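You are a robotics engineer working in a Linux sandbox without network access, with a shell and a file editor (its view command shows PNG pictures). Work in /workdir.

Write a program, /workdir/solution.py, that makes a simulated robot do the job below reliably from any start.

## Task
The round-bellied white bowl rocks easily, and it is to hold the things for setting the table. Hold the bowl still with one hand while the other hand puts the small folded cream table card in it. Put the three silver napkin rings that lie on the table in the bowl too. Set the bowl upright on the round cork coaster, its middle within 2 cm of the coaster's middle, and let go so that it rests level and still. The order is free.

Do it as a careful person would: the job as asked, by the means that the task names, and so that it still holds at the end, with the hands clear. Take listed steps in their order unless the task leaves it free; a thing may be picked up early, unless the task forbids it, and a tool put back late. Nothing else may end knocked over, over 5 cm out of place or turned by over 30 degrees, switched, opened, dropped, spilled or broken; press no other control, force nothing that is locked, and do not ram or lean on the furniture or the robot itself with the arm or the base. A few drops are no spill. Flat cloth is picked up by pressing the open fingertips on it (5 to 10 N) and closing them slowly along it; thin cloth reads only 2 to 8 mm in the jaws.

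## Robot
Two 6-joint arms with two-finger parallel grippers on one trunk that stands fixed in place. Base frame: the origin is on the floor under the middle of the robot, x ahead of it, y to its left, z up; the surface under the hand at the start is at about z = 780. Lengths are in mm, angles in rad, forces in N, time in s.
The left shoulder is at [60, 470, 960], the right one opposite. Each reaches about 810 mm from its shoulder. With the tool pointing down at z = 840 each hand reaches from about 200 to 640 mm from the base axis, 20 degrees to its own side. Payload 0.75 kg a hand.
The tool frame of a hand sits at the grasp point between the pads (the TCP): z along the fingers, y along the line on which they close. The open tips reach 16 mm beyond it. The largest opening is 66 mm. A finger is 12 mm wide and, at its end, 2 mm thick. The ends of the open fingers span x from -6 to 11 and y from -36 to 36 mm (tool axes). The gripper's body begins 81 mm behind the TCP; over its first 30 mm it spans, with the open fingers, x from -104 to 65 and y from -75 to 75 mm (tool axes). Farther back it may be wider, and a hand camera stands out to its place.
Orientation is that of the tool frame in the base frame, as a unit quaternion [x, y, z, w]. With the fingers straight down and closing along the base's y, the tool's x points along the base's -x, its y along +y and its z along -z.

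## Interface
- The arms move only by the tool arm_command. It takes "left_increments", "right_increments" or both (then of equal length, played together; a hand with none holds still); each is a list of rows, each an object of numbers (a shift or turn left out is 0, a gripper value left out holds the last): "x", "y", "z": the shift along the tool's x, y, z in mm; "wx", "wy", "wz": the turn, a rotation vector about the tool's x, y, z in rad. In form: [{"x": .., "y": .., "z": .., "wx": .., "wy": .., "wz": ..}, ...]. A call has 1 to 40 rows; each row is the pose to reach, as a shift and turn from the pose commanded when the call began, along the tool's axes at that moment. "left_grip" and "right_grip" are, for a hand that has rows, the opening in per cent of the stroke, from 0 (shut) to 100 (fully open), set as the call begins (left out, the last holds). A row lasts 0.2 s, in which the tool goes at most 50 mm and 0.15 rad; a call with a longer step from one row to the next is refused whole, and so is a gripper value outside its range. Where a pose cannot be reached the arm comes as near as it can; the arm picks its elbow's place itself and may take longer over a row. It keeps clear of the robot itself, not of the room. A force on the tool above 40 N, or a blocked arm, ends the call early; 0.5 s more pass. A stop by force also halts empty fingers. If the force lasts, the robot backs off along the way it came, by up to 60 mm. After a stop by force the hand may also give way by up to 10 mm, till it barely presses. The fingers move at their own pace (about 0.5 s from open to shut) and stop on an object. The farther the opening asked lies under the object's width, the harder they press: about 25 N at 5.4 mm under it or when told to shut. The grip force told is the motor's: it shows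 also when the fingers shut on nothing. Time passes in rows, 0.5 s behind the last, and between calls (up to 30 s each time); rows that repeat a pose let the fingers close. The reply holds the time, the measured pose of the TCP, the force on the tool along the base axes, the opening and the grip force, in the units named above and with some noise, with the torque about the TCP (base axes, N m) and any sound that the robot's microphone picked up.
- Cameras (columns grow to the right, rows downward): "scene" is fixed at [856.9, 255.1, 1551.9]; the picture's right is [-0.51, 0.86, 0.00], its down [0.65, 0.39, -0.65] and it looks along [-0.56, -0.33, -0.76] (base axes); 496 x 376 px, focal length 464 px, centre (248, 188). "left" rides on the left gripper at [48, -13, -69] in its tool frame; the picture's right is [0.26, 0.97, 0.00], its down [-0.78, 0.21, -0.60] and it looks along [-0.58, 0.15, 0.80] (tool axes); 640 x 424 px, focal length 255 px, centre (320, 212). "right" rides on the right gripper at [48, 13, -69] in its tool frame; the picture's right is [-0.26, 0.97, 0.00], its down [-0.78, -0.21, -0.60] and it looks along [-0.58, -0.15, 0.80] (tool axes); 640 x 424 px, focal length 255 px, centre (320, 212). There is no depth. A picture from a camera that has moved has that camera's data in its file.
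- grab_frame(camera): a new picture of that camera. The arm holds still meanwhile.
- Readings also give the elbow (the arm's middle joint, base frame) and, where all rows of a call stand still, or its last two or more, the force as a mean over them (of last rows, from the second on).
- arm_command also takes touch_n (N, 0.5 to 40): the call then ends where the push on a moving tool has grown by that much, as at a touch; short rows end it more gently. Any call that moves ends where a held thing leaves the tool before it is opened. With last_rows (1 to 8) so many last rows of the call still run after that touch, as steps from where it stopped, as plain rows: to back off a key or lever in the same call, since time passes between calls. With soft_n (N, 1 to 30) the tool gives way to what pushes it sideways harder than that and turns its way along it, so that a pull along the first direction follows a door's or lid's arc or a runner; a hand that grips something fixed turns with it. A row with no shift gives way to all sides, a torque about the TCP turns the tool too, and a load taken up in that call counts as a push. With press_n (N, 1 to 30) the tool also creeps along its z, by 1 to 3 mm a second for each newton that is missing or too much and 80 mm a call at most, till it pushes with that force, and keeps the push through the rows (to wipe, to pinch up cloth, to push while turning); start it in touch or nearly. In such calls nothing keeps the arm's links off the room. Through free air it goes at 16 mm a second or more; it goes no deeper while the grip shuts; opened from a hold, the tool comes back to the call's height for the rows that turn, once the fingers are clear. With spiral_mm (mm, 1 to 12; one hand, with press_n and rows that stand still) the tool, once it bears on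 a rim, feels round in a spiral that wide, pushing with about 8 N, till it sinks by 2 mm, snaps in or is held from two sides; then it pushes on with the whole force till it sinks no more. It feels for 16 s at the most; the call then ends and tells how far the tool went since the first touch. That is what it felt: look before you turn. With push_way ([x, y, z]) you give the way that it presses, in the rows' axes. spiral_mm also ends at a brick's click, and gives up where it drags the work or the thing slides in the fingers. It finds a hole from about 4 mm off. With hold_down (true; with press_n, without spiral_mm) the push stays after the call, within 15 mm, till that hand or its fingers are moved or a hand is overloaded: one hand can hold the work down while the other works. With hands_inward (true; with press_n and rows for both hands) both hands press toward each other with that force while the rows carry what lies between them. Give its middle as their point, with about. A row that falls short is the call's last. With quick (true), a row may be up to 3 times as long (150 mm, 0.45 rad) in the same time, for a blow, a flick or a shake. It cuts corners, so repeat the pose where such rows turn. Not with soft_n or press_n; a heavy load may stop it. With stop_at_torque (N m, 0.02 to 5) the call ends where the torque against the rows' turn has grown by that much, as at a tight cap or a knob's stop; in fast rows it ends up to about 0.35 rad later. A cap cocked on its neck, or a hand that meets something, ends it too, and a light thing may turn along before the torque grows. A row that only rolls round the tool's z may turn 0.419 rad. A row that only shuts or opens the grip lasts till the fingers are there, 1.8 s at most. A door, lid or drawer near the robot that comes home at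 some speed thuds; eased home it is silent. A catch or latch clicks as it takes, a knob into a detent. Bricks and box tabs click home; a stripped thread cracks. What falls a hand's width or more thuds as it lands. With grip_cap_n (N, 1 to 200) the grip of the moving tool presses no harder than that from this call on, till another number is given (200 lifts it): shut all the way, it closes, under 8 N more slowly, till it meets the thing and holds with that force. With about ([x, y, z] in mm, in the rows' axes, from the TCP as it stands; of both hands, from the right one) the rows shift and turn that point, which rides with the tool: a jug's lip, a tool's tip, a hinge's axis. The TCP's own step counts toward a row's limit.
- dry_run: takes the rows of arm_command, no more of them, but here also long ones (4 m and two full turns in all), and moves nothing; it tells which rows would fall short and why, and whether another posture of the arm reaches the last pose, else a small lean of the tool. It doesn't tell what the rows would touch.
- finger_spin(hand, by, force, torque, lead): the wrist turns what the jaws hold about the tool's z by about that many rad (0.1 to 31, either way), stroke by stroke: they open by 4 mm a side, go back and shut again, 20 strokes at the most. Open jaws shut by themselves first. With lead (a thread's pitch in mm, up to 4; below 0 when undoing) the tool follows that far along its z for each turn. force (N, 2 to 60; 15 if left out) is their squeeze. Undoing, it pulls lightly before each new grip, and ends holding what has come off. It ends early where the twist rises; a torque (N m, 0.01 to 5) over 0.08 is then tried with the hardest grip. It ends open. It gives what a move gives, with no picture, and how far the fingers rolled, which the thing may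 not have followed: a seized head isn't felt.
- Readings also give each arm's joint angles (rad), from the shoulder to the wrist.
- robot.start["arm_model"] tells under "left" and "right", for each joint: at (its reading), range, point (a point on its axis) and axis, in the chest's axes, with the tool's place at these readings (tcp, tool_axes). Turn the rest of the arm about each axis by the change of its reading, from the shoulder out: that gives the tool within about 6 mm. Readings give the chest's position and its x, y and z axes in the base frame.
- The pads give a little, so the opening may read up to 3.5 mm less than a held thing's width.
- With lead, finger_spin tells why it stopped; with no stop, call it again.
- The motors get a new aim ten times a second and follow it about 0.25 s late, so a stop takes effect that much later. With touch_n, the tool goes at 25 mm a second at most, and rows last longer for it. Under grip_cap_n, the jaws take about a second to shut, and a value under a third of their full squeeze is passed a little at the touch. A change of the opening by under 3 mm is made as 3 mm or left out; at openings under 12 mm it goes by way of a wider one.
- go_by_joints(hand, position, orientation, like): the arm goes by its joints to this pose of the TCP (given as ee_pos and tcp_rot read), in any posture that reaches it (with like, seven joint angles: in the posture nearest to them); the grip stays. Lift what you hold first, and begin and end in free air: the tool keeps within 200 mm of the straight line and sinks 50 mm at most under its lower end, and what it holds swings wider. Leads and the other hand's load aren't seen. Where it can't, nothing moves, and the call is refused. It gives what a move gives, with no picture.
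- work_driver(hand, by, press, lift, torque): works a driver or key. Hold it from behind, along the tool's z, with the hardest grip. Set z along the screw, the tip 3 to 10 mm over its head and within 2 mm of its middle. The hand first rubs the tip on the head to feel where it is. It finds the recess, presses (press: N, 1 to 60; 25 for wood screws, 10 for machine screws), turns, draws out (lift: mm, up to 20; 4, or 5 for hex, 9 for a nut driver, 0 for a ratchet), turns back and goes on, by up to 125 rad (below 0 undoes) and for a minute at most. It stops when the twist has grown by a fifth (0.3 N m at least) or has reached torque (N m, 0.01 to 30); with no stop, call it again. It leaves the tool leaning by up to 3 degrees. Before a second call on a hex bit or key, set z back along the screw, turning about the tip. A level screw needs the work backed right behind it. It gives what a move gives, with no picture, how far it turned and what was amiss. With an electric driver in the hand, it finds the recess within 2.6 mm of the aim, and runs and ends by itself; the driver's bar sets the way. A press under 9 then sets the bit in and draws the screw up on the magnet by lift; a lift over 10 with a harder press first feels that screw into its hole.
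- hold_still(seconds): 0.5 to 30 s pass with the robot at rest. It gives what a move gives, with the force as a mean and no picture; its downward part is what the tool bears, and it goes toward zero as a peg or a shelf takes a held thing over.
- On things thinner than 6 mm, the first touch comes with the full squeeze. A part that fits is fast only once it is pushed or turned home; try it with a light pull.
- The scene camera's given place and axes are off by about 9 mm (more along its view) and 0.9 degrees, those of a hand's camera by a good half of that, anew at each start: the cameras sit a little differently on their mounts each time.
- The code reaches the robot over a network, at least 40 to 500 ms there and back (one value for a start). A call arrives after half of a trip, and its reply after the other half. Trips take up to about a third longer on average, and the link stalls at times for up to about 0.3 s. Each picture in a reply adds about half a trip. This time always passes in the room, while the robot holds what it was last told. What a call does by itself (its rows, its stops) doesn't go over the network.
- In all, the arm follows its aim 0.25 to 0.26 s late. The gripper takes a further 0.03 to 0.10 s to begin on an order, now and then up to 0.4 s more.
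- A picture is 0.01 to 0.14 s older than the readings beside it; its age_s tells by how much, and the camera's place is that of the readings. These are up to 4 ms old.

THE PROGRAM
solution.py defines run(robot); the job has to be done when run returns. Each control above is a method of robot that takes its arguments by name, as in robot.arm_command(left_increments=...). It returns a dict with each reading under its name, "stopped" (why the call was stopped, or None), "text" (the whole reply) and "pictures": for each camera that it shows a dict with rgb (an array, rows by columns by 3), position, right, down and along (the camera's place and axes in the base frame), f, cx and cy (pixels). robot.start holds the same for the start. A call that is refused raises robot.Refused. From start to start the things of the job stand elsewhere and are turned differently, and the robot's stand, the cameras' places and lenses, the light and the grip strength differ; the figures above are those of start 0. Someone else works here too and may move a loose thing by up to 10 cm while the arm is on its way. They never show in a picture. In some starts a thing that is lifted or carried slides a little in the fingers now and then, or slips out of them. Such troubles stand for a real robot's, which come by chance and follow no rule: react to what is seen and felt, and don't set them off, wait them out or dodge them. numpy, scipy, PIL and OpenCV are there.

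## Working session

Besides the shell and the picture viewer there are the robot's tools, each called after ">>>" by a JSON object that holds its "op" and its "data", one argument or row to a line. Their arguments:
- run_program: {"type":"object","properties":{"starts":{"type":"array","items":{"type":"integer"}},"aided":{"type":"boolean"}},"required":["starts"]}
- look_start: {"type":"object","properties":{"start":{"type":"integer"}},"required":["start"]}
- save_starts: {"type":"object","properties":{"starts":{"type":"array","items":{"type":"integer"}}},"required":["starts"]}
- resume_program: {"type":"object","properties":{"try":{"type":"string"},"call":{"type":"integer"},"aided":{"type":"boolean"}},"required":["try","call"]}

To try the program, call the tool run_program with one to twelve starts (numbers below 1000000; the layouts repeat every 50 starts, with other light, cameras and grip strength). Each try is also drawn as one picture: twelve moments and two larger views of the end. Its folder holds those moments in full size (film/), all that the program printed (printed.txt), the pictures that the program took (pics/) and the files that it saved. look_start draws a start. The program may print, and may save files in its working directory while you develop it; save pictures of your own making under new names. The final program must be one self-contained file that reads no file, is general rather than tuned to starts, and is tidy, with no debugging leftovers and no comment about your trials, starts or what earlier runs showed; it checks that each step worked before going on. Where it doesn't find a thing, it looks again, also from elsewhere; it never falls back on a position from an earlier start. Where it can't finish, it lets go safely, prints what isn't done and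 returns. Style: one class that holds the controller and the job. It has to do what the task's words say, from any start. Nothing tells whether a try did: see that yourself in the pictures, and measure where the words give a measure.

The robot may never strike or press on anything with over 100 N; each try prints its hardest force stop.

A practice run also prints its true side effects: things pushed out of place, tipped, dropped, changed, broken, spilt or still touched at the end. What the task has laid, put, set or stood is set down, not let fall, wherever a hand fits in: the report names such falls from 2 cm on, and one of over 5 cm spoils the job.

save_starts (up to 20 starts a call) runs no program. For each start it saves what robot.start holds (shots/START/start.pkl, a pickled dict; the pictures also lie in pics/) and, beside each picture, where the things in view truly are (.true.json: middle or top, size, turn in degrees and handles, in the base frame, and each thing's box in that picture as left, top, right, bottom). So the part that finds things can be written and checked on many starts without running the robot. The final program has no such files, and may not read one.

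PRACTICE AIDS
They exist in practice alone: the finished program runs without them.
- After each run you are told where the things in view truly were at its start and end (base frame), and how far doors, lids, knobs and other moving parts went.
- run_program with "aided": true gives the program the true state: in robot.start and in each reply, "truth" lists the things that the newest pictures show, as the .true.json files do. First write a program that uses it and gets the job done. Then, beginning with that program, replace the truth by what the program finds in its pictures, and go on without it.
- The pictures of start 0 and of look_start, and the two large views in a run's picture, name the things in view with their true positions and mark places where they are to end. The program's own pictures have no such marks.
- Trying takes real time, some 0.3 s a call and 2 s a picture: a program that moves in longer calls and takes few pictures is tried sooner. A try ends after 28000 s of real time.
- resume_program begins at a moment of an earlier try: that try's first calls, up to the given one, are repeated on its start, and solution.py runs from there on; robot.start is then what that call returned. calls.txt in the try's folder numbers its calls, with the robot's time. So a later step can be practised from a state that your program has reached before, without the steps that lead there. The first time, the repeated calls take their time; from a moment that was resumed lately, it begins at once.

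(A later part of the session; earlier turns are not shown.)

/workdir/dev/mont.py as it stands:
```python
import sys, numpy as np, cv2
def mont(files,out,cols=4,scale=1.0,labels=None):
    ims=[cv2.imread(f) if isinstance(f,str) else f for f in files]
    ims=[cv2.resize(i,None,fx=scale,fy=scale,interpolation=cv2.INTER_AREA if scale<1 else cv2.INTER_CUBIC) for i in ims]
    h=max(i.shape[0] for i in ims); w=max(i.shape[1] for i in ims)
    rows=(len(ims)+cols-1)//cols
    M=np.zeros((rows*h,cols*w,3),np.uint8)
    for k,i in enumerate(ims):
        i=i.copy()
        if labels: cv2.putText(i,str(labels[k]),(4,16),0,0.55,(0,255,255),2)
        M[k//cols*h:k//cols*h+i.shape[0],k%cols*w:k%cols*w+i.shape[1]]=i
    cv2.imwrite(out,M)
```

```bash
cd /workdir; for i in 1 4 16; do for c in scene left right; do echo $i $c; cat shots/$i/pics/000_$c.true.json; echo; done; done | cut -c1-1500; python3 -c "
import sys; sys.path.insert(0,'dev')
from mont import mont
mont([f'shots/{i}/pics/000_scene.png' for i in range(12,28)],'dev/m1.png',4,1,list(range(12,28)))
mont([f'shots/{i}/pics/000_scene.png' for i in range(28,40)],'dev/m2.png',4,1,list(range(28,40)))
"
```

```text
1 scene
{"time_s": 0.0, "things": [{"name": "cereal bowl", "centre": [518.0, -103.0, 814.0], "size": [150.0, 148.0, 68.0], "yaw": -125.0, "tilt": 0, "foot_top_z": [780.0, 848.0], "box": [222, 234, 297, 303]}, {"name": "table card", "centre": [351.0, 98.0, 808.0], "size": [90.0, 46.0, 55.0], "yaw": -166.0, "tilt": 0, "foot_top_z": [780.0, 835.0], "handles": [[351.0, 98.0, 828.0]], "box": [287, 167, 325, 209]}, {"name": "bowl", "top": [518.0, -103.0, 788.0], "size": [54.0, 54.0], "yaw": -125.0}, {"name": "napkin ring", "centre": [451.0, 77.0, 794.0], "size": [46.0, 46.0, 28.0], "yaw": 135.0, "tilt": 0, "foot_top_z":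 [780.0, 808.0], "box": [309, 212, 329, 235]}, {"name": "napkin ring", "centre": [455.0, 279.0, 794.0], "size": [46.0, 46.0, 28.0], "yaw": -114.0, "tilt": 0, "foot_top_z": [780.0, 808.0], "box": [383, 185, 405, 207]}, {"name": "napkin ring", "centre": [459.0, 208.0, 794.0], "size": [46.0, 46.0, 28.0], "yaw": -85.0, "tilt": 0, "foot_top_z": [780.0, 808.0], "box": [359, 196, 380, 218]}, {"name": "coaster", "top": [530.0, -354.0, 786.0], "size": [80.0, 80.0], "yaw": 175.0}]}
1 left
{"time_s": 0.0, "things": [{"name": "cereal bowl", "centre": [518.0, -103.0, 814.0], "size": [150.0, 148.0, 68.0], "yaw": -125.0, "tilt": 0, "foot_top_z": [780.0, 848.0], "box": [51, 139, 166, 198]}, {"name": "table card", "centre": [351.0, 98.0, 808.0], "size": [90.0, 46.0, 55.0], "yaw": -166.0, "tilt": 0, "foot_top_z": [780.0, 835.0], "handles": [[351.0, 98.0, 828.0]], "box": [245, 46, 291, 139]}, {"name": "bowl", "top": [518.0, -103.0, 788.0], "size": [54.0, 54.0], "yaw": -125.0}, {"name": "napkin ring", "centre": [451.0, 77.0, 794.0], "size": [46.0, 46.0, 28.0], "yaw": 135.0, "tilt": 0, "foot_top_z": [780.0, 808.0], "box": [232, 139, 266, 174]}, {"name": "napkin ring", "centre": [455.0, 279.0, 794.0], "size": [46.0, 46.0, 28.0], "yaw": -114.0, "tilt": 0, "foot_top_z": [780.0, 808.0], "box": [362, 168, 392, 200]}, {"name": "napkin ring", "centre": [459.0, 208.0, 794.0], "size": [46.0, 46.0, 28.0], "yaw": -85.0, "tilt": 0, "foot_top_z": [780.0, 808.0], "box": [318, 161, 347, 194]}, {"name": "coaster", "top": [530.0, -354.0, 786.0], "size": [80.0, 80.0], "yaw": 175.0}]}
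1 right
{"time_s": 0.0, "things": [{"name": "cereal bowl", "centre": [518.0, -103.0, 814.0], "size": [150.0, 148.0, 68.0], "yaw": -125.0, "tilt": 0, "foot_top_z": [780.0, 848.0], "box": [304, 210, 393, 283]}, {"name": "table card", "centre": [351.0, 98.0, 808.0], "size": [90.0, 46.0, 55.0], "yaw": -166.0, "tilt": 0, "foot_top_z": [780.0, 835.0], "handles": [[351.0, 98.0, 828.0]], "box": [439, 76, 483, 138]}, {"name": "bowl", "top": [518.0, -103.0, 788.0], "size": [54.0, 54.0], "yaw": -125.0}, {"name": "napkin ring", "centre": [451.0, 77.0, 794.0], "size": [46.0, 46.0, 28.0], "yaw": 135.0, "tilt": 0, "foot_top_z": [780.0, 808.0]}, {"name": "napkin ring", "centre": [455.0, 279.0, 794.0], "size": [46.0, 46.0, 28.0], "yaw": -114.0, "tilt": 0, "foot_top_z": [780.0, 808.0], "box": [565, 140, 585, 144]}, {"name": "napkin ring", "centre": [459.0, 208.0, 794.0], "size": [46.0, 46.0, 28.0], "yaw": -85.0, "tilt": 0, "foot_top_z": [780.0, 808.0]}, {"name": "coaster", "top": [530.0, -354.0, 786.0], "size": [80.0, 80.0], "yaw": 175.0}]}
4 scene
{"time_s": 0.0, "things": [{"name": "cereal bowl", "centre": [496.0, -108.0, 814.0], "size": [150.0, 148.0, 68.0], "yaw": -152.0, "tilt": 0, "foot_top_z": [780.0, 848.0], "box": [237, 199, 304, 258]}, {"name": "table card", "centre": [329.0, 149.0, 808.0], "size": [90.0, 46.0, 55.0], "yaw": 178.0, "tilt": 0, "foot_top_z": [780.0, 835.0], "handles": [[329.0, 149.0, 828.0]], "box": [232, 135, 267, 164]}, {"name": "bowl", "top": [496.0, -108.0, 788.0], "size": [54.0, 54.0], "yaw": -152.0}, {"name": "napkin ring", "centre": [616.0, 60.0, 794.0], "size": [46.0, 46.0, 28.0], "yaw": 172.0, "tilt": 0, "foot_top_z": [780.0, 808.0], "box": [329, 194, 349, 214]}, {"name": "napkin ring", "centre": [343.0, 271.0, 794.0], "size": [46.0, 46.0, 28.0], "yaw": 176.0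, "tilt": 0, "foot_top_z": [780.0, 808.0], "box": [262, 119, 277, 135]}, {"name": "napkin ring", "centre": [431.0, 256.0, 794.0], "size": [46.0, 46.0, 28.0], "yaw": -145.0, "tilt": 0, "foot_top_z": [780.0, 808.0], "box": [288, 129, 303, 146]}, {"name": "coaster", "top": [572.0, -281.0, 786.0], "size": [80.0, 80.0], "yaw": -171.0}]}
4 left
{"time_s": 0.0, "things": [{"name": "cereal bowl", "centre": [496.0, -108.0, 814.0], "size": [150.0, 148.0, 68.0], "yaw": -152.0, "tilt": 0, "foot_top_z": [780.0, 848.0], "box": [0, 124, 110, 162]}, {"name": "table card", "centre": [329.0, 149.0, 808.0], "size": [90.0, 46.0, 55.0], "yaw": 178.0, "tilt": 0, "foot_top_z": [780.0, 835.0], "handles": [[329.0, 149.0, 828.0]], "box": [281, 19, 340, 130]}, {"name": "bowl", "top": [496.0, -108.0, 788.0], "size": [54.0, 54.0], "yaw": -152.0}, {"name": "napkin ring", "centre": [616.0, 60.0, 794.0], "size": [46.0, 46.0, 28.0], "yaw": 172.0, "tilt": 0, "foot_top_z": [780.0, 808.0], "box": [207, 234, 238, 264]}, {"name": "napkin ring", "centre": [343.0, 271.0, 794.0], "size": [46.0, 46.0, 28.0], "yaw": 176.0, "tilt": 0, "foot_top_z": [780.0, 808.0], "box": [384, 90, 429, 135]}, {"name": "napkin ring", "centre": [431.0, 256.0, 794.0], "size": [46.0, 46.0, 28.0], "yaw": -145.0, "tilt": 0, "foot_top_z": [780.0, 808.0], "box": [352, 155, 388, 193]}, {"name": "coaster", "top": [572.0, -281.0, 786.0], "size": [80.0, 80.0], "yaw": -171.0}]}
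4 right
{"time_s": 0.0, "things": [{"name": "cereal bowl", "centre": [496.0, -108.0, 814.0], "size": [150.0, 148.0, 68.0], "yaw": -152.0, "tilt": 0, "foot_top_z": [780.0, 848.0], "box": [298, 204, 396, 285]}, {"name": "table card", "centre": [329.0, 149.0, 808.0], "size": [90.0, 46.0, 55.0], "yaw": 178.0, "tilt": 0, "foot_top_z": [780.0, 835.0], "handles": [[329.0, 149.0, 828.0]], "box": [490, 43, 557, 130]}, {"name": "bowl", "top": [496.0, -108.0, 788.0], "size": [54.0, 54.0], "yaw": -152.0}, {"name": "napkin ring", "centre": [616.0, 60.0, 794.0], "size": [46.0, 46.0, 28.0], "yaw": 172.0, "tilt": 0, "foot_top_z": [780.0, 808.0], "box": [429, 251, 459, 278]}, {"name": "napkin ring", "centre": [343.0, 271.0, 794.0], "size": [46.0, 46.0, 28.0], "yaw": 176.0, "tilt": 0, "foot_top_z": [780.0, 808.0], "box": [594, 54, 640, 97]}, {"name": "napkin ring", "centre": [431.0, 256.0, 794.0], "size": [46.0, 46.0, 28.0], "yaw": -145.0, "tilt": 0, "foot_top_z": [780.0, 808.0], "box": [581, 128, 604, 132]}, {"name": "coaster", "top": [572.0, -281.0, 786.0], "size": [80.0, 80.0], "yaw": -171.0}]}
16 scene
{"time_s": 0.0, "things": [{"name": "cereal bowl", "centre": [389.0, -67.0, 814.0], "size": [150.0, 148.0, 68.0], "yaw": 73.0, "tilt": 0, "foot_top_z": [780.0, 848.0], "box": [214, 207, 283, 269]}, {"name": "table card", "centre": [462.0, 94.0, 808.0], "size": [90.0, 46.0, 55.0], "yaw": 92.0, "tilt": 0, "foot_top_z": [780.0, 835.0], "handles": [[462.0, 94.0, 828.0]], "box": [304, 249, 350, 280]}, {"name": "bowl", "top": [389.0, -67.0, 788.0], "size": [54.0, 54.0], "yaw": 73.0}, {"name": "napkin ring", "centre": [588.0, 137.0, 794.0], "size": [46.0, 46.0, 28.0], "yaw": -14.0, "tilt": 0, "foot_top_z": [780.0, 808.0], "box": [354, 301, 378, 327]}, {"name": "napkin ring", "centre": [375.0,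 312.0, 794.0], "size": [46.0, 46.0, 28.0], "yaw": 157.0, "tilt": 0, "foot_top_z": [780.0, 808.0], "box": [393, 204, 416, 226]}, {"name": "napkin ring", "centre": [387.0, 161.0, 794.0], "size": [46.0, 46.0, 28.0], "yaw": -77.0, "tilt": 0, "foot_top_z": [780.0, 808.0], "box": [335, 219, 356, 241]}, {"name": "coaster", "top": [456.0, -401.0, 786.0], "size": [80.0, 80.0], "yaw": 66.0}]}
16 left
{"time_s": 0.0, "things": [{"name": "cereal bowl", "centre": [389.0, -67.0, 814.0], "size": [150.0, 148.0, 68.0], "yaw": 73.0, "tilt": 0, "foot_top_z": [780.0, 848.0], "box": [5, 2, 189, 172]}, {"name": "table card", "centre": [462.0, 94.0, 808.0], "size": [90.0, 46.0, 55.0], "yaw": 92.0, "tilt": 0, "foot_top_z": [780.0, 835.0], "handles": [[462.0, 94.0, 828.0]], "box": [230, 149, 306, 198]}, {"name": "bowl", "top": [389.0, -67.0, 788.0], "size": [54.0, 54.0], "yaw": 73.0}, {"name": "napkin ring", "centre": [588.0, 137.0, 794.0], "size": [46.0, 46.0, 28.0], "yaw": -14.0, "tilt": 0, "foot_top_z": [780.0, 808.0], "box": [273, 227, 301, 257]}, {"name": "napkin ring", "centre": [375.0, 312.0, 794.0], "size": [46.0, 46.0, 28.0], "yaw": 157.0, "tilt": 0, "foot_top_z": [780.0, 808.0], "box": [426, 132, 470, 173]}, {"name": "napkin ring", "centre": [387.0, 161.0, 794.0], "size": [46.0, 46.0, 28.0], "yaw": -77.0, "tilt": 0, "foot_top_z": [780.0, 808.0], "box": [314, 113, 351, 156]}, {"name": "coaster", "top": [456.0, -401.0, 786.0], "size": [80.0, 80.0], "yaw": 66.0}]}
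16 right
{"time_s": 0.0, "things": [{"name": "cereal bowl", "centre": [389.0, -67.0, 814.0], "size": [150.0, 148.0, 68.0], "yaw": 73.0, "tilt": 0, "foot_top_z": [780.0, 848.0], "box": [296, 94, 405, 197]}, {"name": "table card", "centre": [462.0, 94.0, 808.0], "size": [90.0, 46.0, 55.0], "yaw": 92.0, "tilt": 0, "foot_top_z": [780.0, 835.0], "handles": [[462.0, 94.0, 828.0]], "box": [449, 129, 487, 140]}, {"name": "bowl", "top": [389.0, -67.0, 788.0], "size": [54.0, 54.0], "yaw": 73.0}, {"name": "napkin ring", "centre": [588.0, 137.0, 794.0], "size": [46.0, 46.0, 28.0], "yaw": -14.0, "tilt": 0, "foot_top_z": [780.0, 808.0]}, {"name": "napkin ring", "centre": [375.0, 312.0, 794.0], "size": [46.0, 46.0, 28.0], "yaw": 157.0, "tilt": 0, "foot_top_z": [780.0, 808.0], "box": [606, 29, 640, 72]}, {"name": "napkin ring", "centre": [387.0, 161.0, 794.0], "size": [46.0, 46.0, 28.0], "yaw": -77.0, "tilt": 0, "foot_top_z": [780.0, 808.0], "box": [485, 74, 531, 113]}, {"name": "coaster", "top": [456.0, -401.0, 786.0], "size": [80.0, 80.0], "yaw": 66.0}]}
```

View /workdir/dev/m1.png

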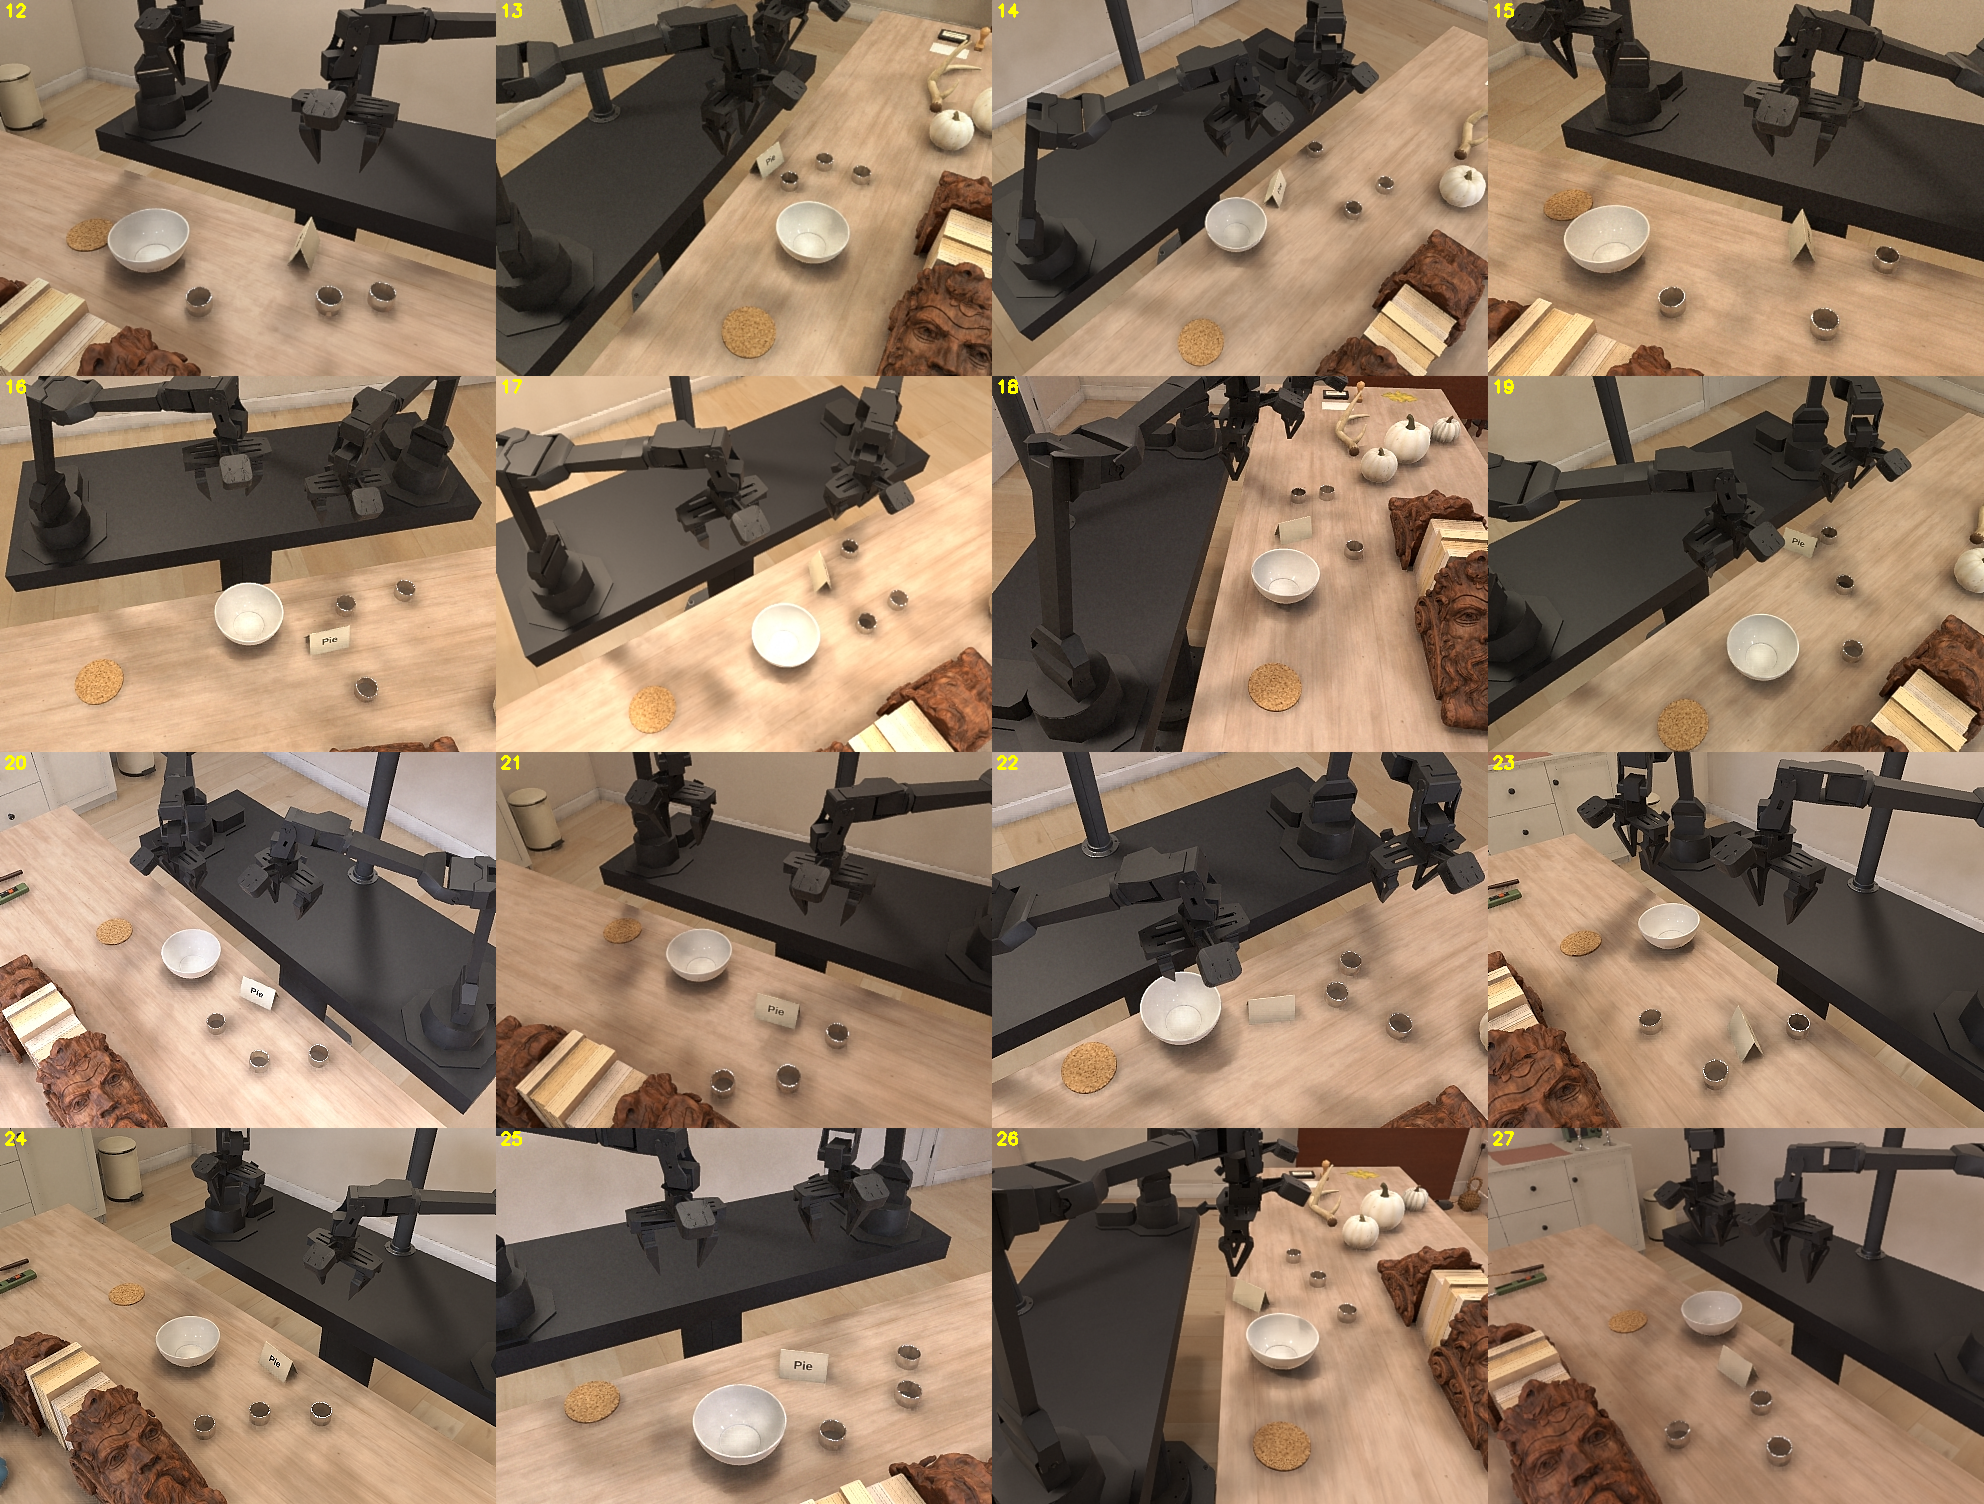

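```bash
cd /workdir; cat > dev/base.py <<'E'
import numpy as np, pickle, time
from scipy.spatial.transform import Rotation as Rot
def pose(r,h): return np.array(r[h+'_ee_pos'],float), Rot.from_quat(r[h+'_tcp_rot']).as_matrix()
def down(yaw=0.0):
    return Rot.from_euler('z',yaw).as_matrix()@np.diag([-1.,1,-1])
def rows_to(p,R,p1,R1,step=35,astep=0.12,extra=0):
    d=R.T@(p1-p); w=Rot.from_matrix(R.T@R1).as_rotvec()
    n=int(max(1,np.ceil(np.linalg.norm(d)/step),np.ceil(np.linalg.norm(w)/astep)))
    rows=[dict(zip(['x','y','z','wx','wy','wz'],map(float,np.r_[d,w]*min(1,(i+1)/n)))) for i in range(n+extra)]
    return rows
def truth(r,name): return [t for t in r['truth'] if t['name']==name]
E
cat dev/base.py > solution.py; cat >> solution.py <<'E'
def run(robot):
    r=robot.start
    print(type(r['truth']), r['truth'])
    print([a for a in dir(robot) if not a.startswith('__')])
    p,R=pose(r,'left')
    rows=rows_to(p,R,np.array([441,264,880.]),down())
    d=robot.dry_run(left_increments=rows); print('DRY',d)
    t=time.time()
    r=robot.arm_command(left_increments=rows)
    print(time.time()-t,{k:v for k,v in r.items() if k!='pictures'}, list(r['pictures']))
    t=time.time()
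    r=robot.grab_frame(camera='left')
    print(time.time()-t,{k:v for k,v in r.items() if k!='pictures'}, list(r['pictures']))
    r=robot.hold_still(seconds=1)
    print(r['text'])
    p,R=pose(r,'left')
    d=robot.dry_run(left_increments=rows_to(p,R,np.array([460,-270,880.]),down(),step=300)); print('DRY',d['text'])
    p,R=pose(r,'right')
    r=robot.arm_command(right_increments=rows_to(p,R,np.array([498,-190,920.]),Rot.from_euler('x',0.4).as_matrix()@down()))
    print(r['text'])
    r=robot.grab_frame(camera='right')
    r=robot.grab_frame(camera='scene')
E
```

```text
(no output)
```

>>> {"op": "run_program", "data": {
  "starts": [0],
  "aided": true
}}

```text
start 0: the program ran to its end; ended at 8 s after 8 calls; force stops 0; side effects: none; picture: runs/003_start0/film.png
truly, at the start (base frame, mm): cereal bowl middle [498.0, -91.0, 814.0], turned 91.0 degrees; table card middle [304.0, 31.0, 808.0], turned 145.0 degrees; bowl top [498.0, -91.0, 788.0], turned 91.0 degrees; napkin ring middle [541.0, 108.0, 794.0], turned -109.0 degrees; napkin ring middle [277.0, 144.0, 794.0], turned 110.0 degrees; napkin ring middle [441.0, 264.0, 794.0], turned -17.0 degrees; coaster top [451.0, -318.0, 786.0], turned -117.0 degrees; coaster middle [451.0, -318.0, 783.0], turned -117.0 degrees
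truly, at the end (base frame, mm): cereal bowl middle [498.0, -91.0, 814.0], turned 91.0 degrees; table card middle [304.0, 31.0, 808.0], turned 145.0 degrees; bowl top [498.0, -91.0, 788.0], turned 91.0 degrees; napkin ring middle [541.0, 108.0, 794.0], turned -109.0 degrees; napkin ring middle [277.0, 144.0, 794.0], turned 110.0 degrees; napkin ring middle [441.0, 264.0, 794.0], turned -17.0 degrees; coaster top [451.0, -318.0, 786.0], turned -117.0 degrees; coaster middle [451.0, -318.0, 783.0], turned -117.0 degrees; medium white pumpkin middle [645.0, 365.0, 833.0], turned -172.0 degrees; thin coverless book middle [743.0, -189.0, 865.0], turned 0.0 degrees; glue-stained coverless book middle [741.0, -160.0, 860.0], turned 0.0 degrees; tall coverless book middle [743.0, -128.0, 864.0], turned 0.0 degrees; short pale coverless book middle [743.0, -99.0, 854.0], turned 0.0 degrees; short tan coverless book middle [742.0, -66.0, 853.0], turned 0.0 degrees; brown carved bookend middle [746.0, -323.0, 878.0], turned 0.0 degrees; dark carved bookend middle [739.0, 74.0, 878.0], turned -180.0 degrees
'foot_top_z': [780.0, 886.0]}, {'name': 'dark carved bookend', 'centre': [739.0, 74.0, 878.0], 'size': [183.0, 278.0, 196.0], 'yaw': -180.0, 'tilt': 0, 'foot_top_z': [780.0, 976.0]}, {'name': 'big white pumpkin', 'centre': [748.0, 505.0, 857.0], 'size': [143.0, 143.0, 155.0], 'yaw': 141.0, 'tilt': 0, 'foot_top_z': [780.0, 935.0]}, {'name': 'shed antler', 'centre': [591.0, 662.0, 861.0], 'size': [364.0, 141.0, 172.0], 'yaw': 84.0, 'tilt': 1, 'foot_top_z': [774.0, 949.0]}, {'name': 'coaster', 'centre': [451.0, -318.0, 783.0], 'size': [100.0, 100.0, 6.0], 'yaw': -117.0, 'tilt': 0, 'foot_top_z': [780.0, 786.0]}, {'name': 'short tan coverless book', 'centre': [742.0, -66.0, 853.0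], 'size': [108.0, 34.0, 146.0], 'yaw': 0.0, 'tilt': 0, 'foot_top_z': [780.0, 926.0]}]} ['left']
clock: 4.5
left_ee_pos: [439.0, 262.0, 881.4]
left_tcp_rot: [0.0, 1.0, -0.007, 0.001]
left_contact_force: [-1.7, 0.3, 4.4]
left_mean force: [-2.24, 0.4, 4.62]
left_wrist_torque: [0.25, 0.3, 0.02]
left_opening: 66.1
left_gripper_force: 0.0
left_joint angles: [0.497, 0.37, 0.0, 1.676, 0.012, 1.089, 0.49]
left_elbow: [203.9, 392.0, 1217.8]
right_ee_pos: [268.3, -111.1, 1103.7]
right_tcp_rot: [-0.001, 1.0, -0.004, -0.003]
right_contact_force: [-0.1, -0.9, -1.7]
right_mean force: [-0.87, -1.12, -1.33]
right_wrist_torque: [0.12, -0.03, 0.02]
right_opening: 66.1
right_gripper_force: 0.0
right_joint angles: [1.045, 0.22, 0.0, 1.138, 0.002, 1.794, 1.042]
right_elbow: [122.0, -362.9, 1240.0]
chest position: [0.1, 0.1, 959.9]
chest axes: [[1.0, 0.0, 0.0], [0.0, 1.0, 0.0], [0.0, 0.0, 1.0]]
DRY left hand would fall short: row 1, 2 (row 1: the arm is stretched; short by 24.0 mm and 0.0 rad; no clear posture reaches the last pose from here)
clock: 7.2
left_ee_pos: [439.0, 262.2, 880.9]
left_tcp_rot: [0.0, 1.0, -0.006, 0.001]
left_contact_force: [-1.6, 0.7, 4.2]
left_wrist_torque: [0.22, 0.24, -0.03]
left_opening: 66.1
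left_gripper_force: 0.1
left_joint angles: [0.496, 0.37, 0.0, 1.676, 0.012, 1.089, 0.49]
left_elbow: [203.9, 392.0, 1217.8]
right_ee_pos: [493.7, -189.2, 923.0]
right_tcp_rot: [-0.001, 0.98, 0.199, -0.005]
right_contact_force: [-15.5, -7.0, 0.1]
right_wrist_torque: [-0.17, 0.16, 0.08]
right_opening: 66.1
right_gripper_force: 0.0
right_joint angles: [0.436, 0.492, 0.0, 1.381, 0.407, 1.134, 0.284]
right_elbow: [236.0, -388.0, 1195.9]
right joints allow a turn about the tool's z of: [2.793, -3.316]
chest position: [0.1, 0.1, 959.9]
chest axes: [[1.0, 0.0, 0.0], [0.0, 1.0, 0.0], [0.0, 0.0, 1.0]]
```

```bash
cd /workdir; ls -R runs/003_start0; cat runs/003_start0/calls.txt; cut -c1-1500 runs/003_start0/printed.txt | head -8; cat runs/003_start0/pics/*left.json
```

```text
runs/003_start0:
calls.txt
film
film.png
pics
printed.txt
solution.py

runs/003_start0/film:
00_0s.png
01_0s.png
02_7s.png
03_7s.png
04_7s.png
05_7s.png
06_8s.png
07_8s.png
08_8s.png
09_8s.png
10_8s.png
11_8s.png

runs/003_start0/pics:
000_left.json
000_left.png
000_right.json
000_right.png
000_scene.json
000_scene.png
003_left.json
003_left.png
008_right.json
008_right.png
009_scene.json
009_scene.png
1 0.1 s dry_run
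2 2.6 s arm_command
3 2.8 s grab_frame
4 4.5 s hold_still
5 4.6 s dry_run
6 7.2 s arm_command
7 7.3 s grab_frame
8 7.5 s grab_frame
<class 'list'> [{'name': 'cereal bowl', 'centre': [498.0, -91.0, 814.0], 'size': [150.0, 148.0, 68.0], 'yaw': 91.0, 'tilt': 0, 'foot_top_z': [780.0, 848.0]}, {'name': 'table card', 'centre': [304.0, 31.0, 808.0], 'size': [90.0, 46.0, 55.0], 'yaw': 145.0, 'tilt': 0, 'foot_top_z': [780.0, 835.0], 'handles': [[304.0, 31.0, 828.0]]}, {'name': 'bowl', 'top': [498.0, -91.0, 788.0], 'size': [54.0, 54.0], 'yaw': 91.0}, {'name': 'napkin ring', 'centre': [541.0, 108.0, 794.0], 'size': [46.0, 46.0, 28.0], 'yaw': -109.0, 'tilt': 0, 'foot_top_z': [780.0, 808.0]}, {'name': 'napkin ring', 'centre': [277.0, 144.0, 794.0], 'size': [46.0, 46.0, 28.0], 'yaw': 110.0, 'tilt': 0, 'foot_top_z': [780.0, 808.0]}, {'name': 'napkin ring', 'centre': [441.0, 264.0, 794.0], 'size': [46.0, 46.0, 28.0], 'yaw': -17.0, 'tilt': 0, 'foot_top_z': [780.0, 808.0]}, {'name': 'coaster', 'top': [451.0, -318.0, 786.0], 'size': [80.0, 80.0], 'yaw': -117.0}, {'name': 'coaster', 'centre': [451.0, -318.0, 783.0], 'size': [100.0, 100.0, 6.0], 'yaw': -117.0, 'tilt': 0, 'foot_top_z': [780.0, 786.0]}]
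['Refused', '_answer', '_n', 'start']
DRY {'stopped': None, 'text': 'every row is in reach', 'every row is in reach': '', 'truth': [{'name': 'cereal bowl', 'centre': [498.0, -91.0, 814.0], 'size': [150.0, 148.0, 68.0], 'yaw': 91.0, 'tilt': 0, 'foot_top_z': [780.0, 848.0]}, {'name': 'table card', 'centre': [304.0, 31.0, 808.0], 'size': [90.0, 46.0, 55.0], 'yaw': 145.0, 'tilt': 0, 'foot_top_z': [780.0, 835.0], 'handles': [[304.0, 31.0, 828.0]]}, {'name': 'bowl', 'top': [498.0, -91.0, 788.0], 'size': [54.0, 54.0], 'yaw': 91.0}, {'name': 'napkin ring', 'centre': [541.0, 108.0, 794.0], 'size': [46.0, 46.0, 28.0], 'yaw': -109.0, 'tilt': 0, 'foot_top_z': [780.0, 808.0]}, {'name': 'napkin ring', 'centre': [277.0, 144.0, 794.0], 'size': [46.0, 46.0, 28.0], 'yaw': 110.0, 'tilt': 0, 'foot_top_z': [780.0, 808.0]}, {'name': 'napkin ring', 'centre': [441.0, 264.0, 794.0], 'size': [46.0, 46.0, 28.0], 'yaw': -17.0, 'tilt': 0, 'foot_top_z': [780.0, 808.0]}, {'name': 'coaster', 'top': [451.0, -318.0, 786.0], 'size': [80.0, 80.0], 'yaw': -117.0}, {'name': 'coaster', 'centre': [451.0, -318.0, 783.0], 'size': [100.0, 100.0, 6.0], 'yaw': -117.0, 'tilt': 0, 'foot_top_z': [780.0, 786.0]}], 'pictures': {}}
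1.6430325508117676 {'stopped': None, 'text': "clock: 2.6\nleft_ee_pos: [439.1, 261.3, 882.7]\nleft_tcp_rot: [0.0, 1.0, -0.007, 0.003]\nleft_contact_force: [-0.8, -0.8, 5.5]\nleft_wrist_torque: [0.31, 0.31, -0.02]\nleft_opening: 66.1\nleft_gripper_force: 0.1\nleft_joint angles: [0.499, 0.367, 0.0, 1.676, 0.012, 1.089, 0.494]\nleft_elbow: [203.1, 392.1, 1219.0]\nright_ee_pos: [268.2, -111.1, 1103.6]\nright_tcp_rot: [-0.001, 1.0, -0.004, -0.003]\nright_contact_force: [-0.3, -1.5, -1.5]\nright_wrist_torque: [0.14, -0.03, -0.03]\nright_opening: 66.1\nright_gripper_force: 0.1\nright_joint angles: [1.045, 0.22, 0.0, 1.138, 0.002, 1.794, 1.042]\nright_elbow: [122.0, -362.9, 1240.0]\nleft joints allow a turn about the tool's z of: [3.491, -2.443]\nchest position: [0.1, 0.1, 959.9]\nchest axes: [[1.0, 0.0, 0.0], [0.0, 1.0, 0.0], [0.0, 0.0, 1.0]]", 'clock': 2.6, 'left_ee_pos': [439.1, 261.3, 882.7], 'left_tcp_rot': [0.0, 1.0, -0.007, 0.003], 'left_contact_force': [-0.8, -0.8, 5.5], 'left_wrist_torque': [0.31, 0.31, -0.02], 'left_opening': 66.1, 'left_gripper_force': 0.1, 'left_joint angles': [0.499, 0.367, 0.0, 1.676, 0.012, 1.089, 0.494], 'left_elbow': [203.1, 392.1, 1219.0], 'right_ee_pos': [268.2, -111.1, 1103.6], 'right_tcp_rot': [-0.001, 1.0, -0.004, -0.003], 'right_contact_force': [-0.3, -1.5, -1.5], 'right_wrist_torque': [0.14, -0.03, -0.03], 'right_opening': 66.1, 'right_gripper_force': 0.1, 'right_joint angles': [1.045, 0.22, 0.0, 1.138, 0.002, 1.794, 1.042], 'right_elbow': [12
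0.4651927947998047 {'stopped': None, 'text': 'taken', 'taken': '', 'truth': [{'name': 'cereal bowl', 'centre': [498.0, -91.0, 814.0], 'size': [150.0, 148.0, 68.0], 'yaw': 91.0, 'tilt': 0, 'foot_top_z': [780.0, 848.0]}, {'name': 'table card', 'centre': [304.0, 31.0, 808.0], 'size': [90.0, 46.0, 55.0], 'yaw': 145.0, 'tilt': 0, 'foot_top_z': [780.0, 835.0], 'handles': [[304.0, 31.0, 828.0]]}, {'name': 'bowl', 'top': [498.0, -91.0, 788.0], 'size': [54.0, 54.0], 'yaw': 91.0}, {'name': 'napkin ring', 'centre': [541.0, 108.0, 794.0], 'size': [46.0, 46.0, 28.0], 'yaw': -109.0, 'tilt': 0, 'foot_top_z': [780.0, 808.0]}, {'name': 'napkin ring', 'centre': [277.0, 144.0, 794.0], 'size': [46.0, 46.0, 28.0], 'yaw': 110.0, 'tilt': 0, 'foot_top_z': [780.0, 808.0]}, {'name': 'napkin ring', 'centre': [441.0, 264.0, 794.0], 'size': [46.0, 46.0, 28.0], 'yaw': -17.0, 'tilt': 0, 'foot_top_z': [780.0, 808.0]}, {'name': 'coaster', 'top': [451.0, -318.0, 786.0], 'size': [80.0, 80.0], 'yaw': -117.0}, {'name': 'medium white pumpkin', 'centre': [645.0, 365.0, 833.0], 'size': [107.0, 112.0, 106.0], 'yaw': -172.0, 'tilt': 0, 'foot_top_z': [780.0, 886.0]}, {'name': 'dark carved bookend', 'centre': [739.0, 74.0, 878.0], 'size': [183.0, 278.0, 196.0], 'yaw': -180.0, 'tilt': 0, 'foot_top_z': [780.0, 976.0]}, {'name': 'big white pumpkin', 'centre': [748.0, 505.0, 857.0], 'size': [143.0, 143.0, 155.0], 'yaw': 141.0, 'tilt': 0, 'foot_top_z': [780.0, 935.0]}, {'name': 'shed antler', 'centre': [591.0, 662.0, 861.0]
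clock: 4.5
left_ee_pos: [439.0, 262.0, 881.4]
left_tcp_rot: [0.0, 1.0, -0.007, 0.001]
{"position": [220.6, 97.4, 1158.1], "right": [-0.2554, 0.9667, 0.0115], "down": [0.7789, 0.1988, 0.5949], "along": [0.5728, 0.1609, -0.8038], "f": 255.3, "cx": 320.0, "cy": 212.0, "age_s": 0.022}{"position": [390.8, 250.3, 951.6], "right": [-0.2557, 0.9667, -0.0114], "down": [0.7743, 0.2118, 0.5963], "along": [0.5788, 0.1436, -0.8027], "f": 255.3, "cx": 320.0, "cy": 212.0, "age_s": 0.025}
```

View /workdir/runs/003_start0/film.png

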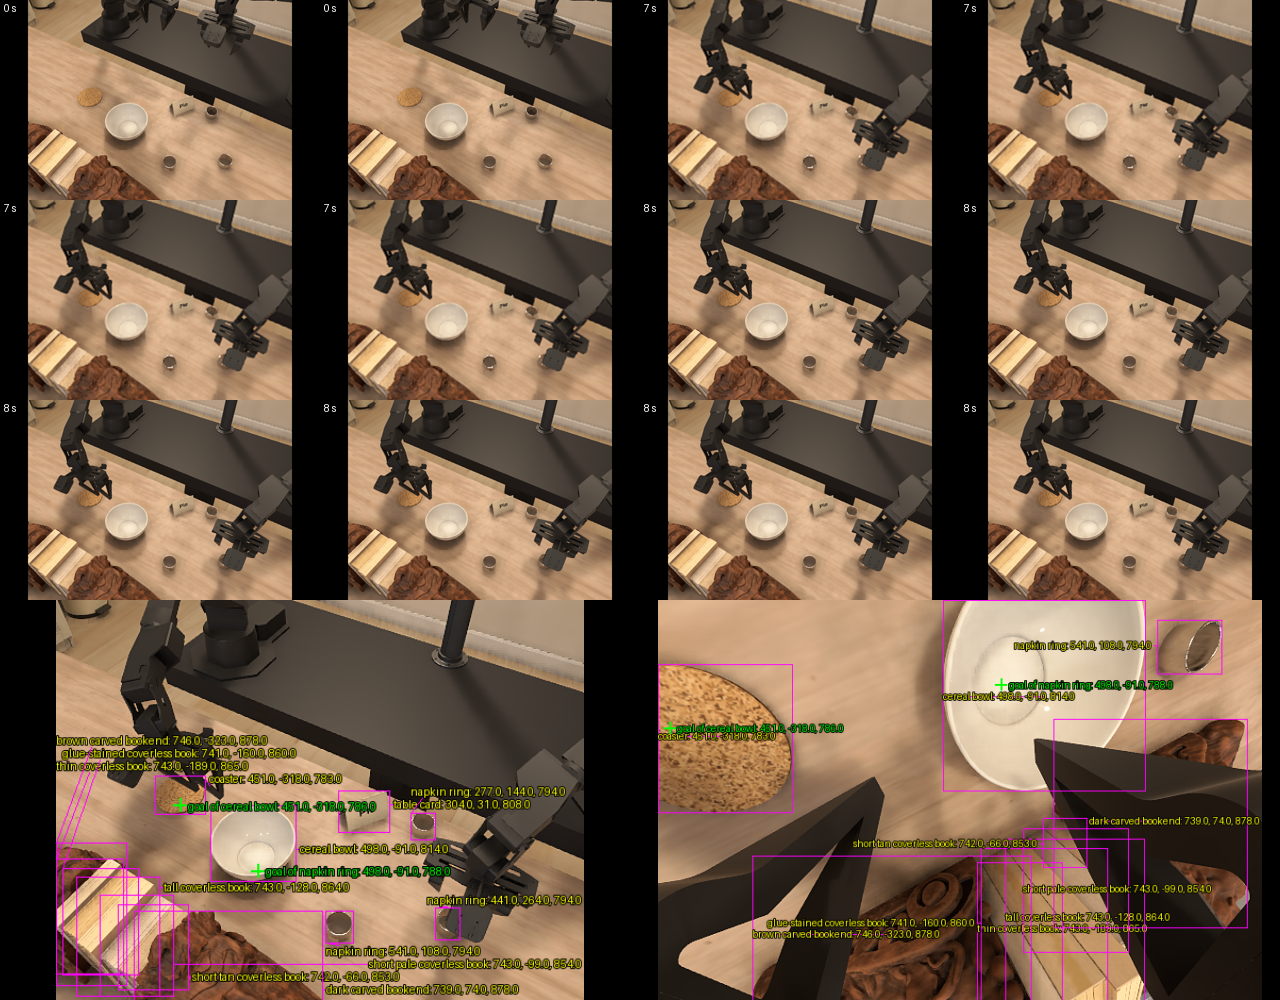

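```bash
cd /workdir; python3 -c "
import sys; sys.path.insert(0,'dev')
from mont import mont
mont(['runs/003_start0/pics/003_left.png','runs/003_start0/pics/008_right.png'],'dev/m.png',2,1.5)
"
```

```text
(no output)
```

View /workdir/dev/m.png

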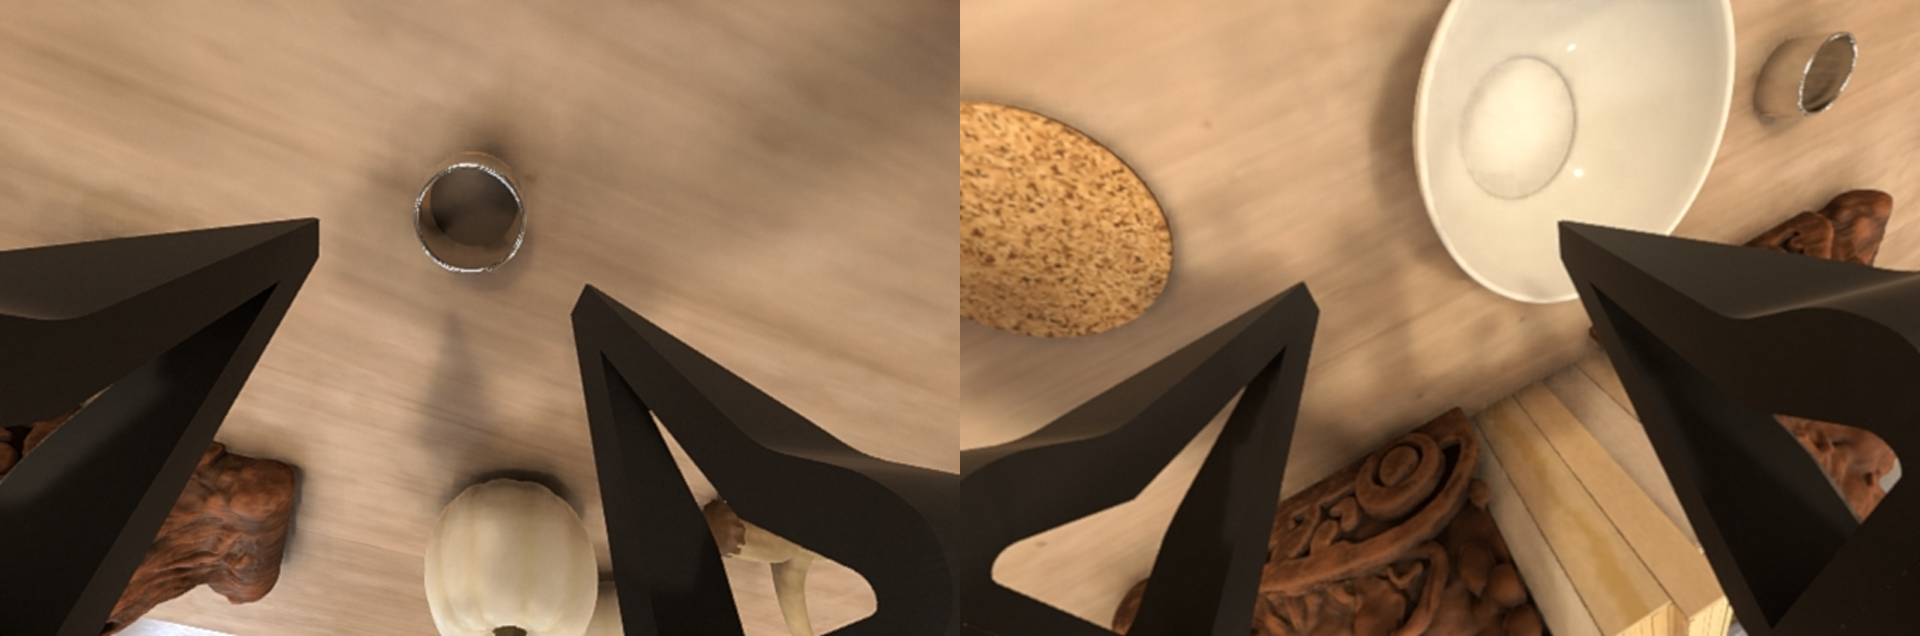

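```bash
cd /workdir; cat > dev/data.py <<'E'
import json,pickle,numpy as np
def load(i):
    d=pickle.load(open(f'/workdir/shots/{i}/start.pkl','rb'))
    T={c:json.load(open(f'/workdir/shots/{i}/pics/000_{c}.true.json'))['things'] for c in ['scene','left','right']}
    return d,T
E
python3 -c "
import sys; sys.path.insert(0,'dev')
from mont import mont
from data import load
import cv2,numpy as np
ims=[]
for name in ['napkin ring','table card']:
  for c in ['scene','left']:
    n=0
    for i in range(40):
        d,T=load(i)
        ts=[t for t in T[c] if t['name']==name and 'box' in t]
        if not ts: continue
        b=ts[0]['box']; cx,cy=(b[0]+b[2])/2,(b[1]+b[3])/2
        s=int(max(b[2]-b[0],b[3]-b[1])*1.5)
        im=cv2.getRectSubPix(d['pictures'][c]['rgb'][:,:,::-1].copy(),(s,s),(cx,cy))
        ims.append(cv2.resize(im,(150,150),interpolation=cv2.INTER_CUBIC)); n+=1
        if n==24: break
mont(ims,'dev/m.png',12)
"
```

```text
(no output)
```

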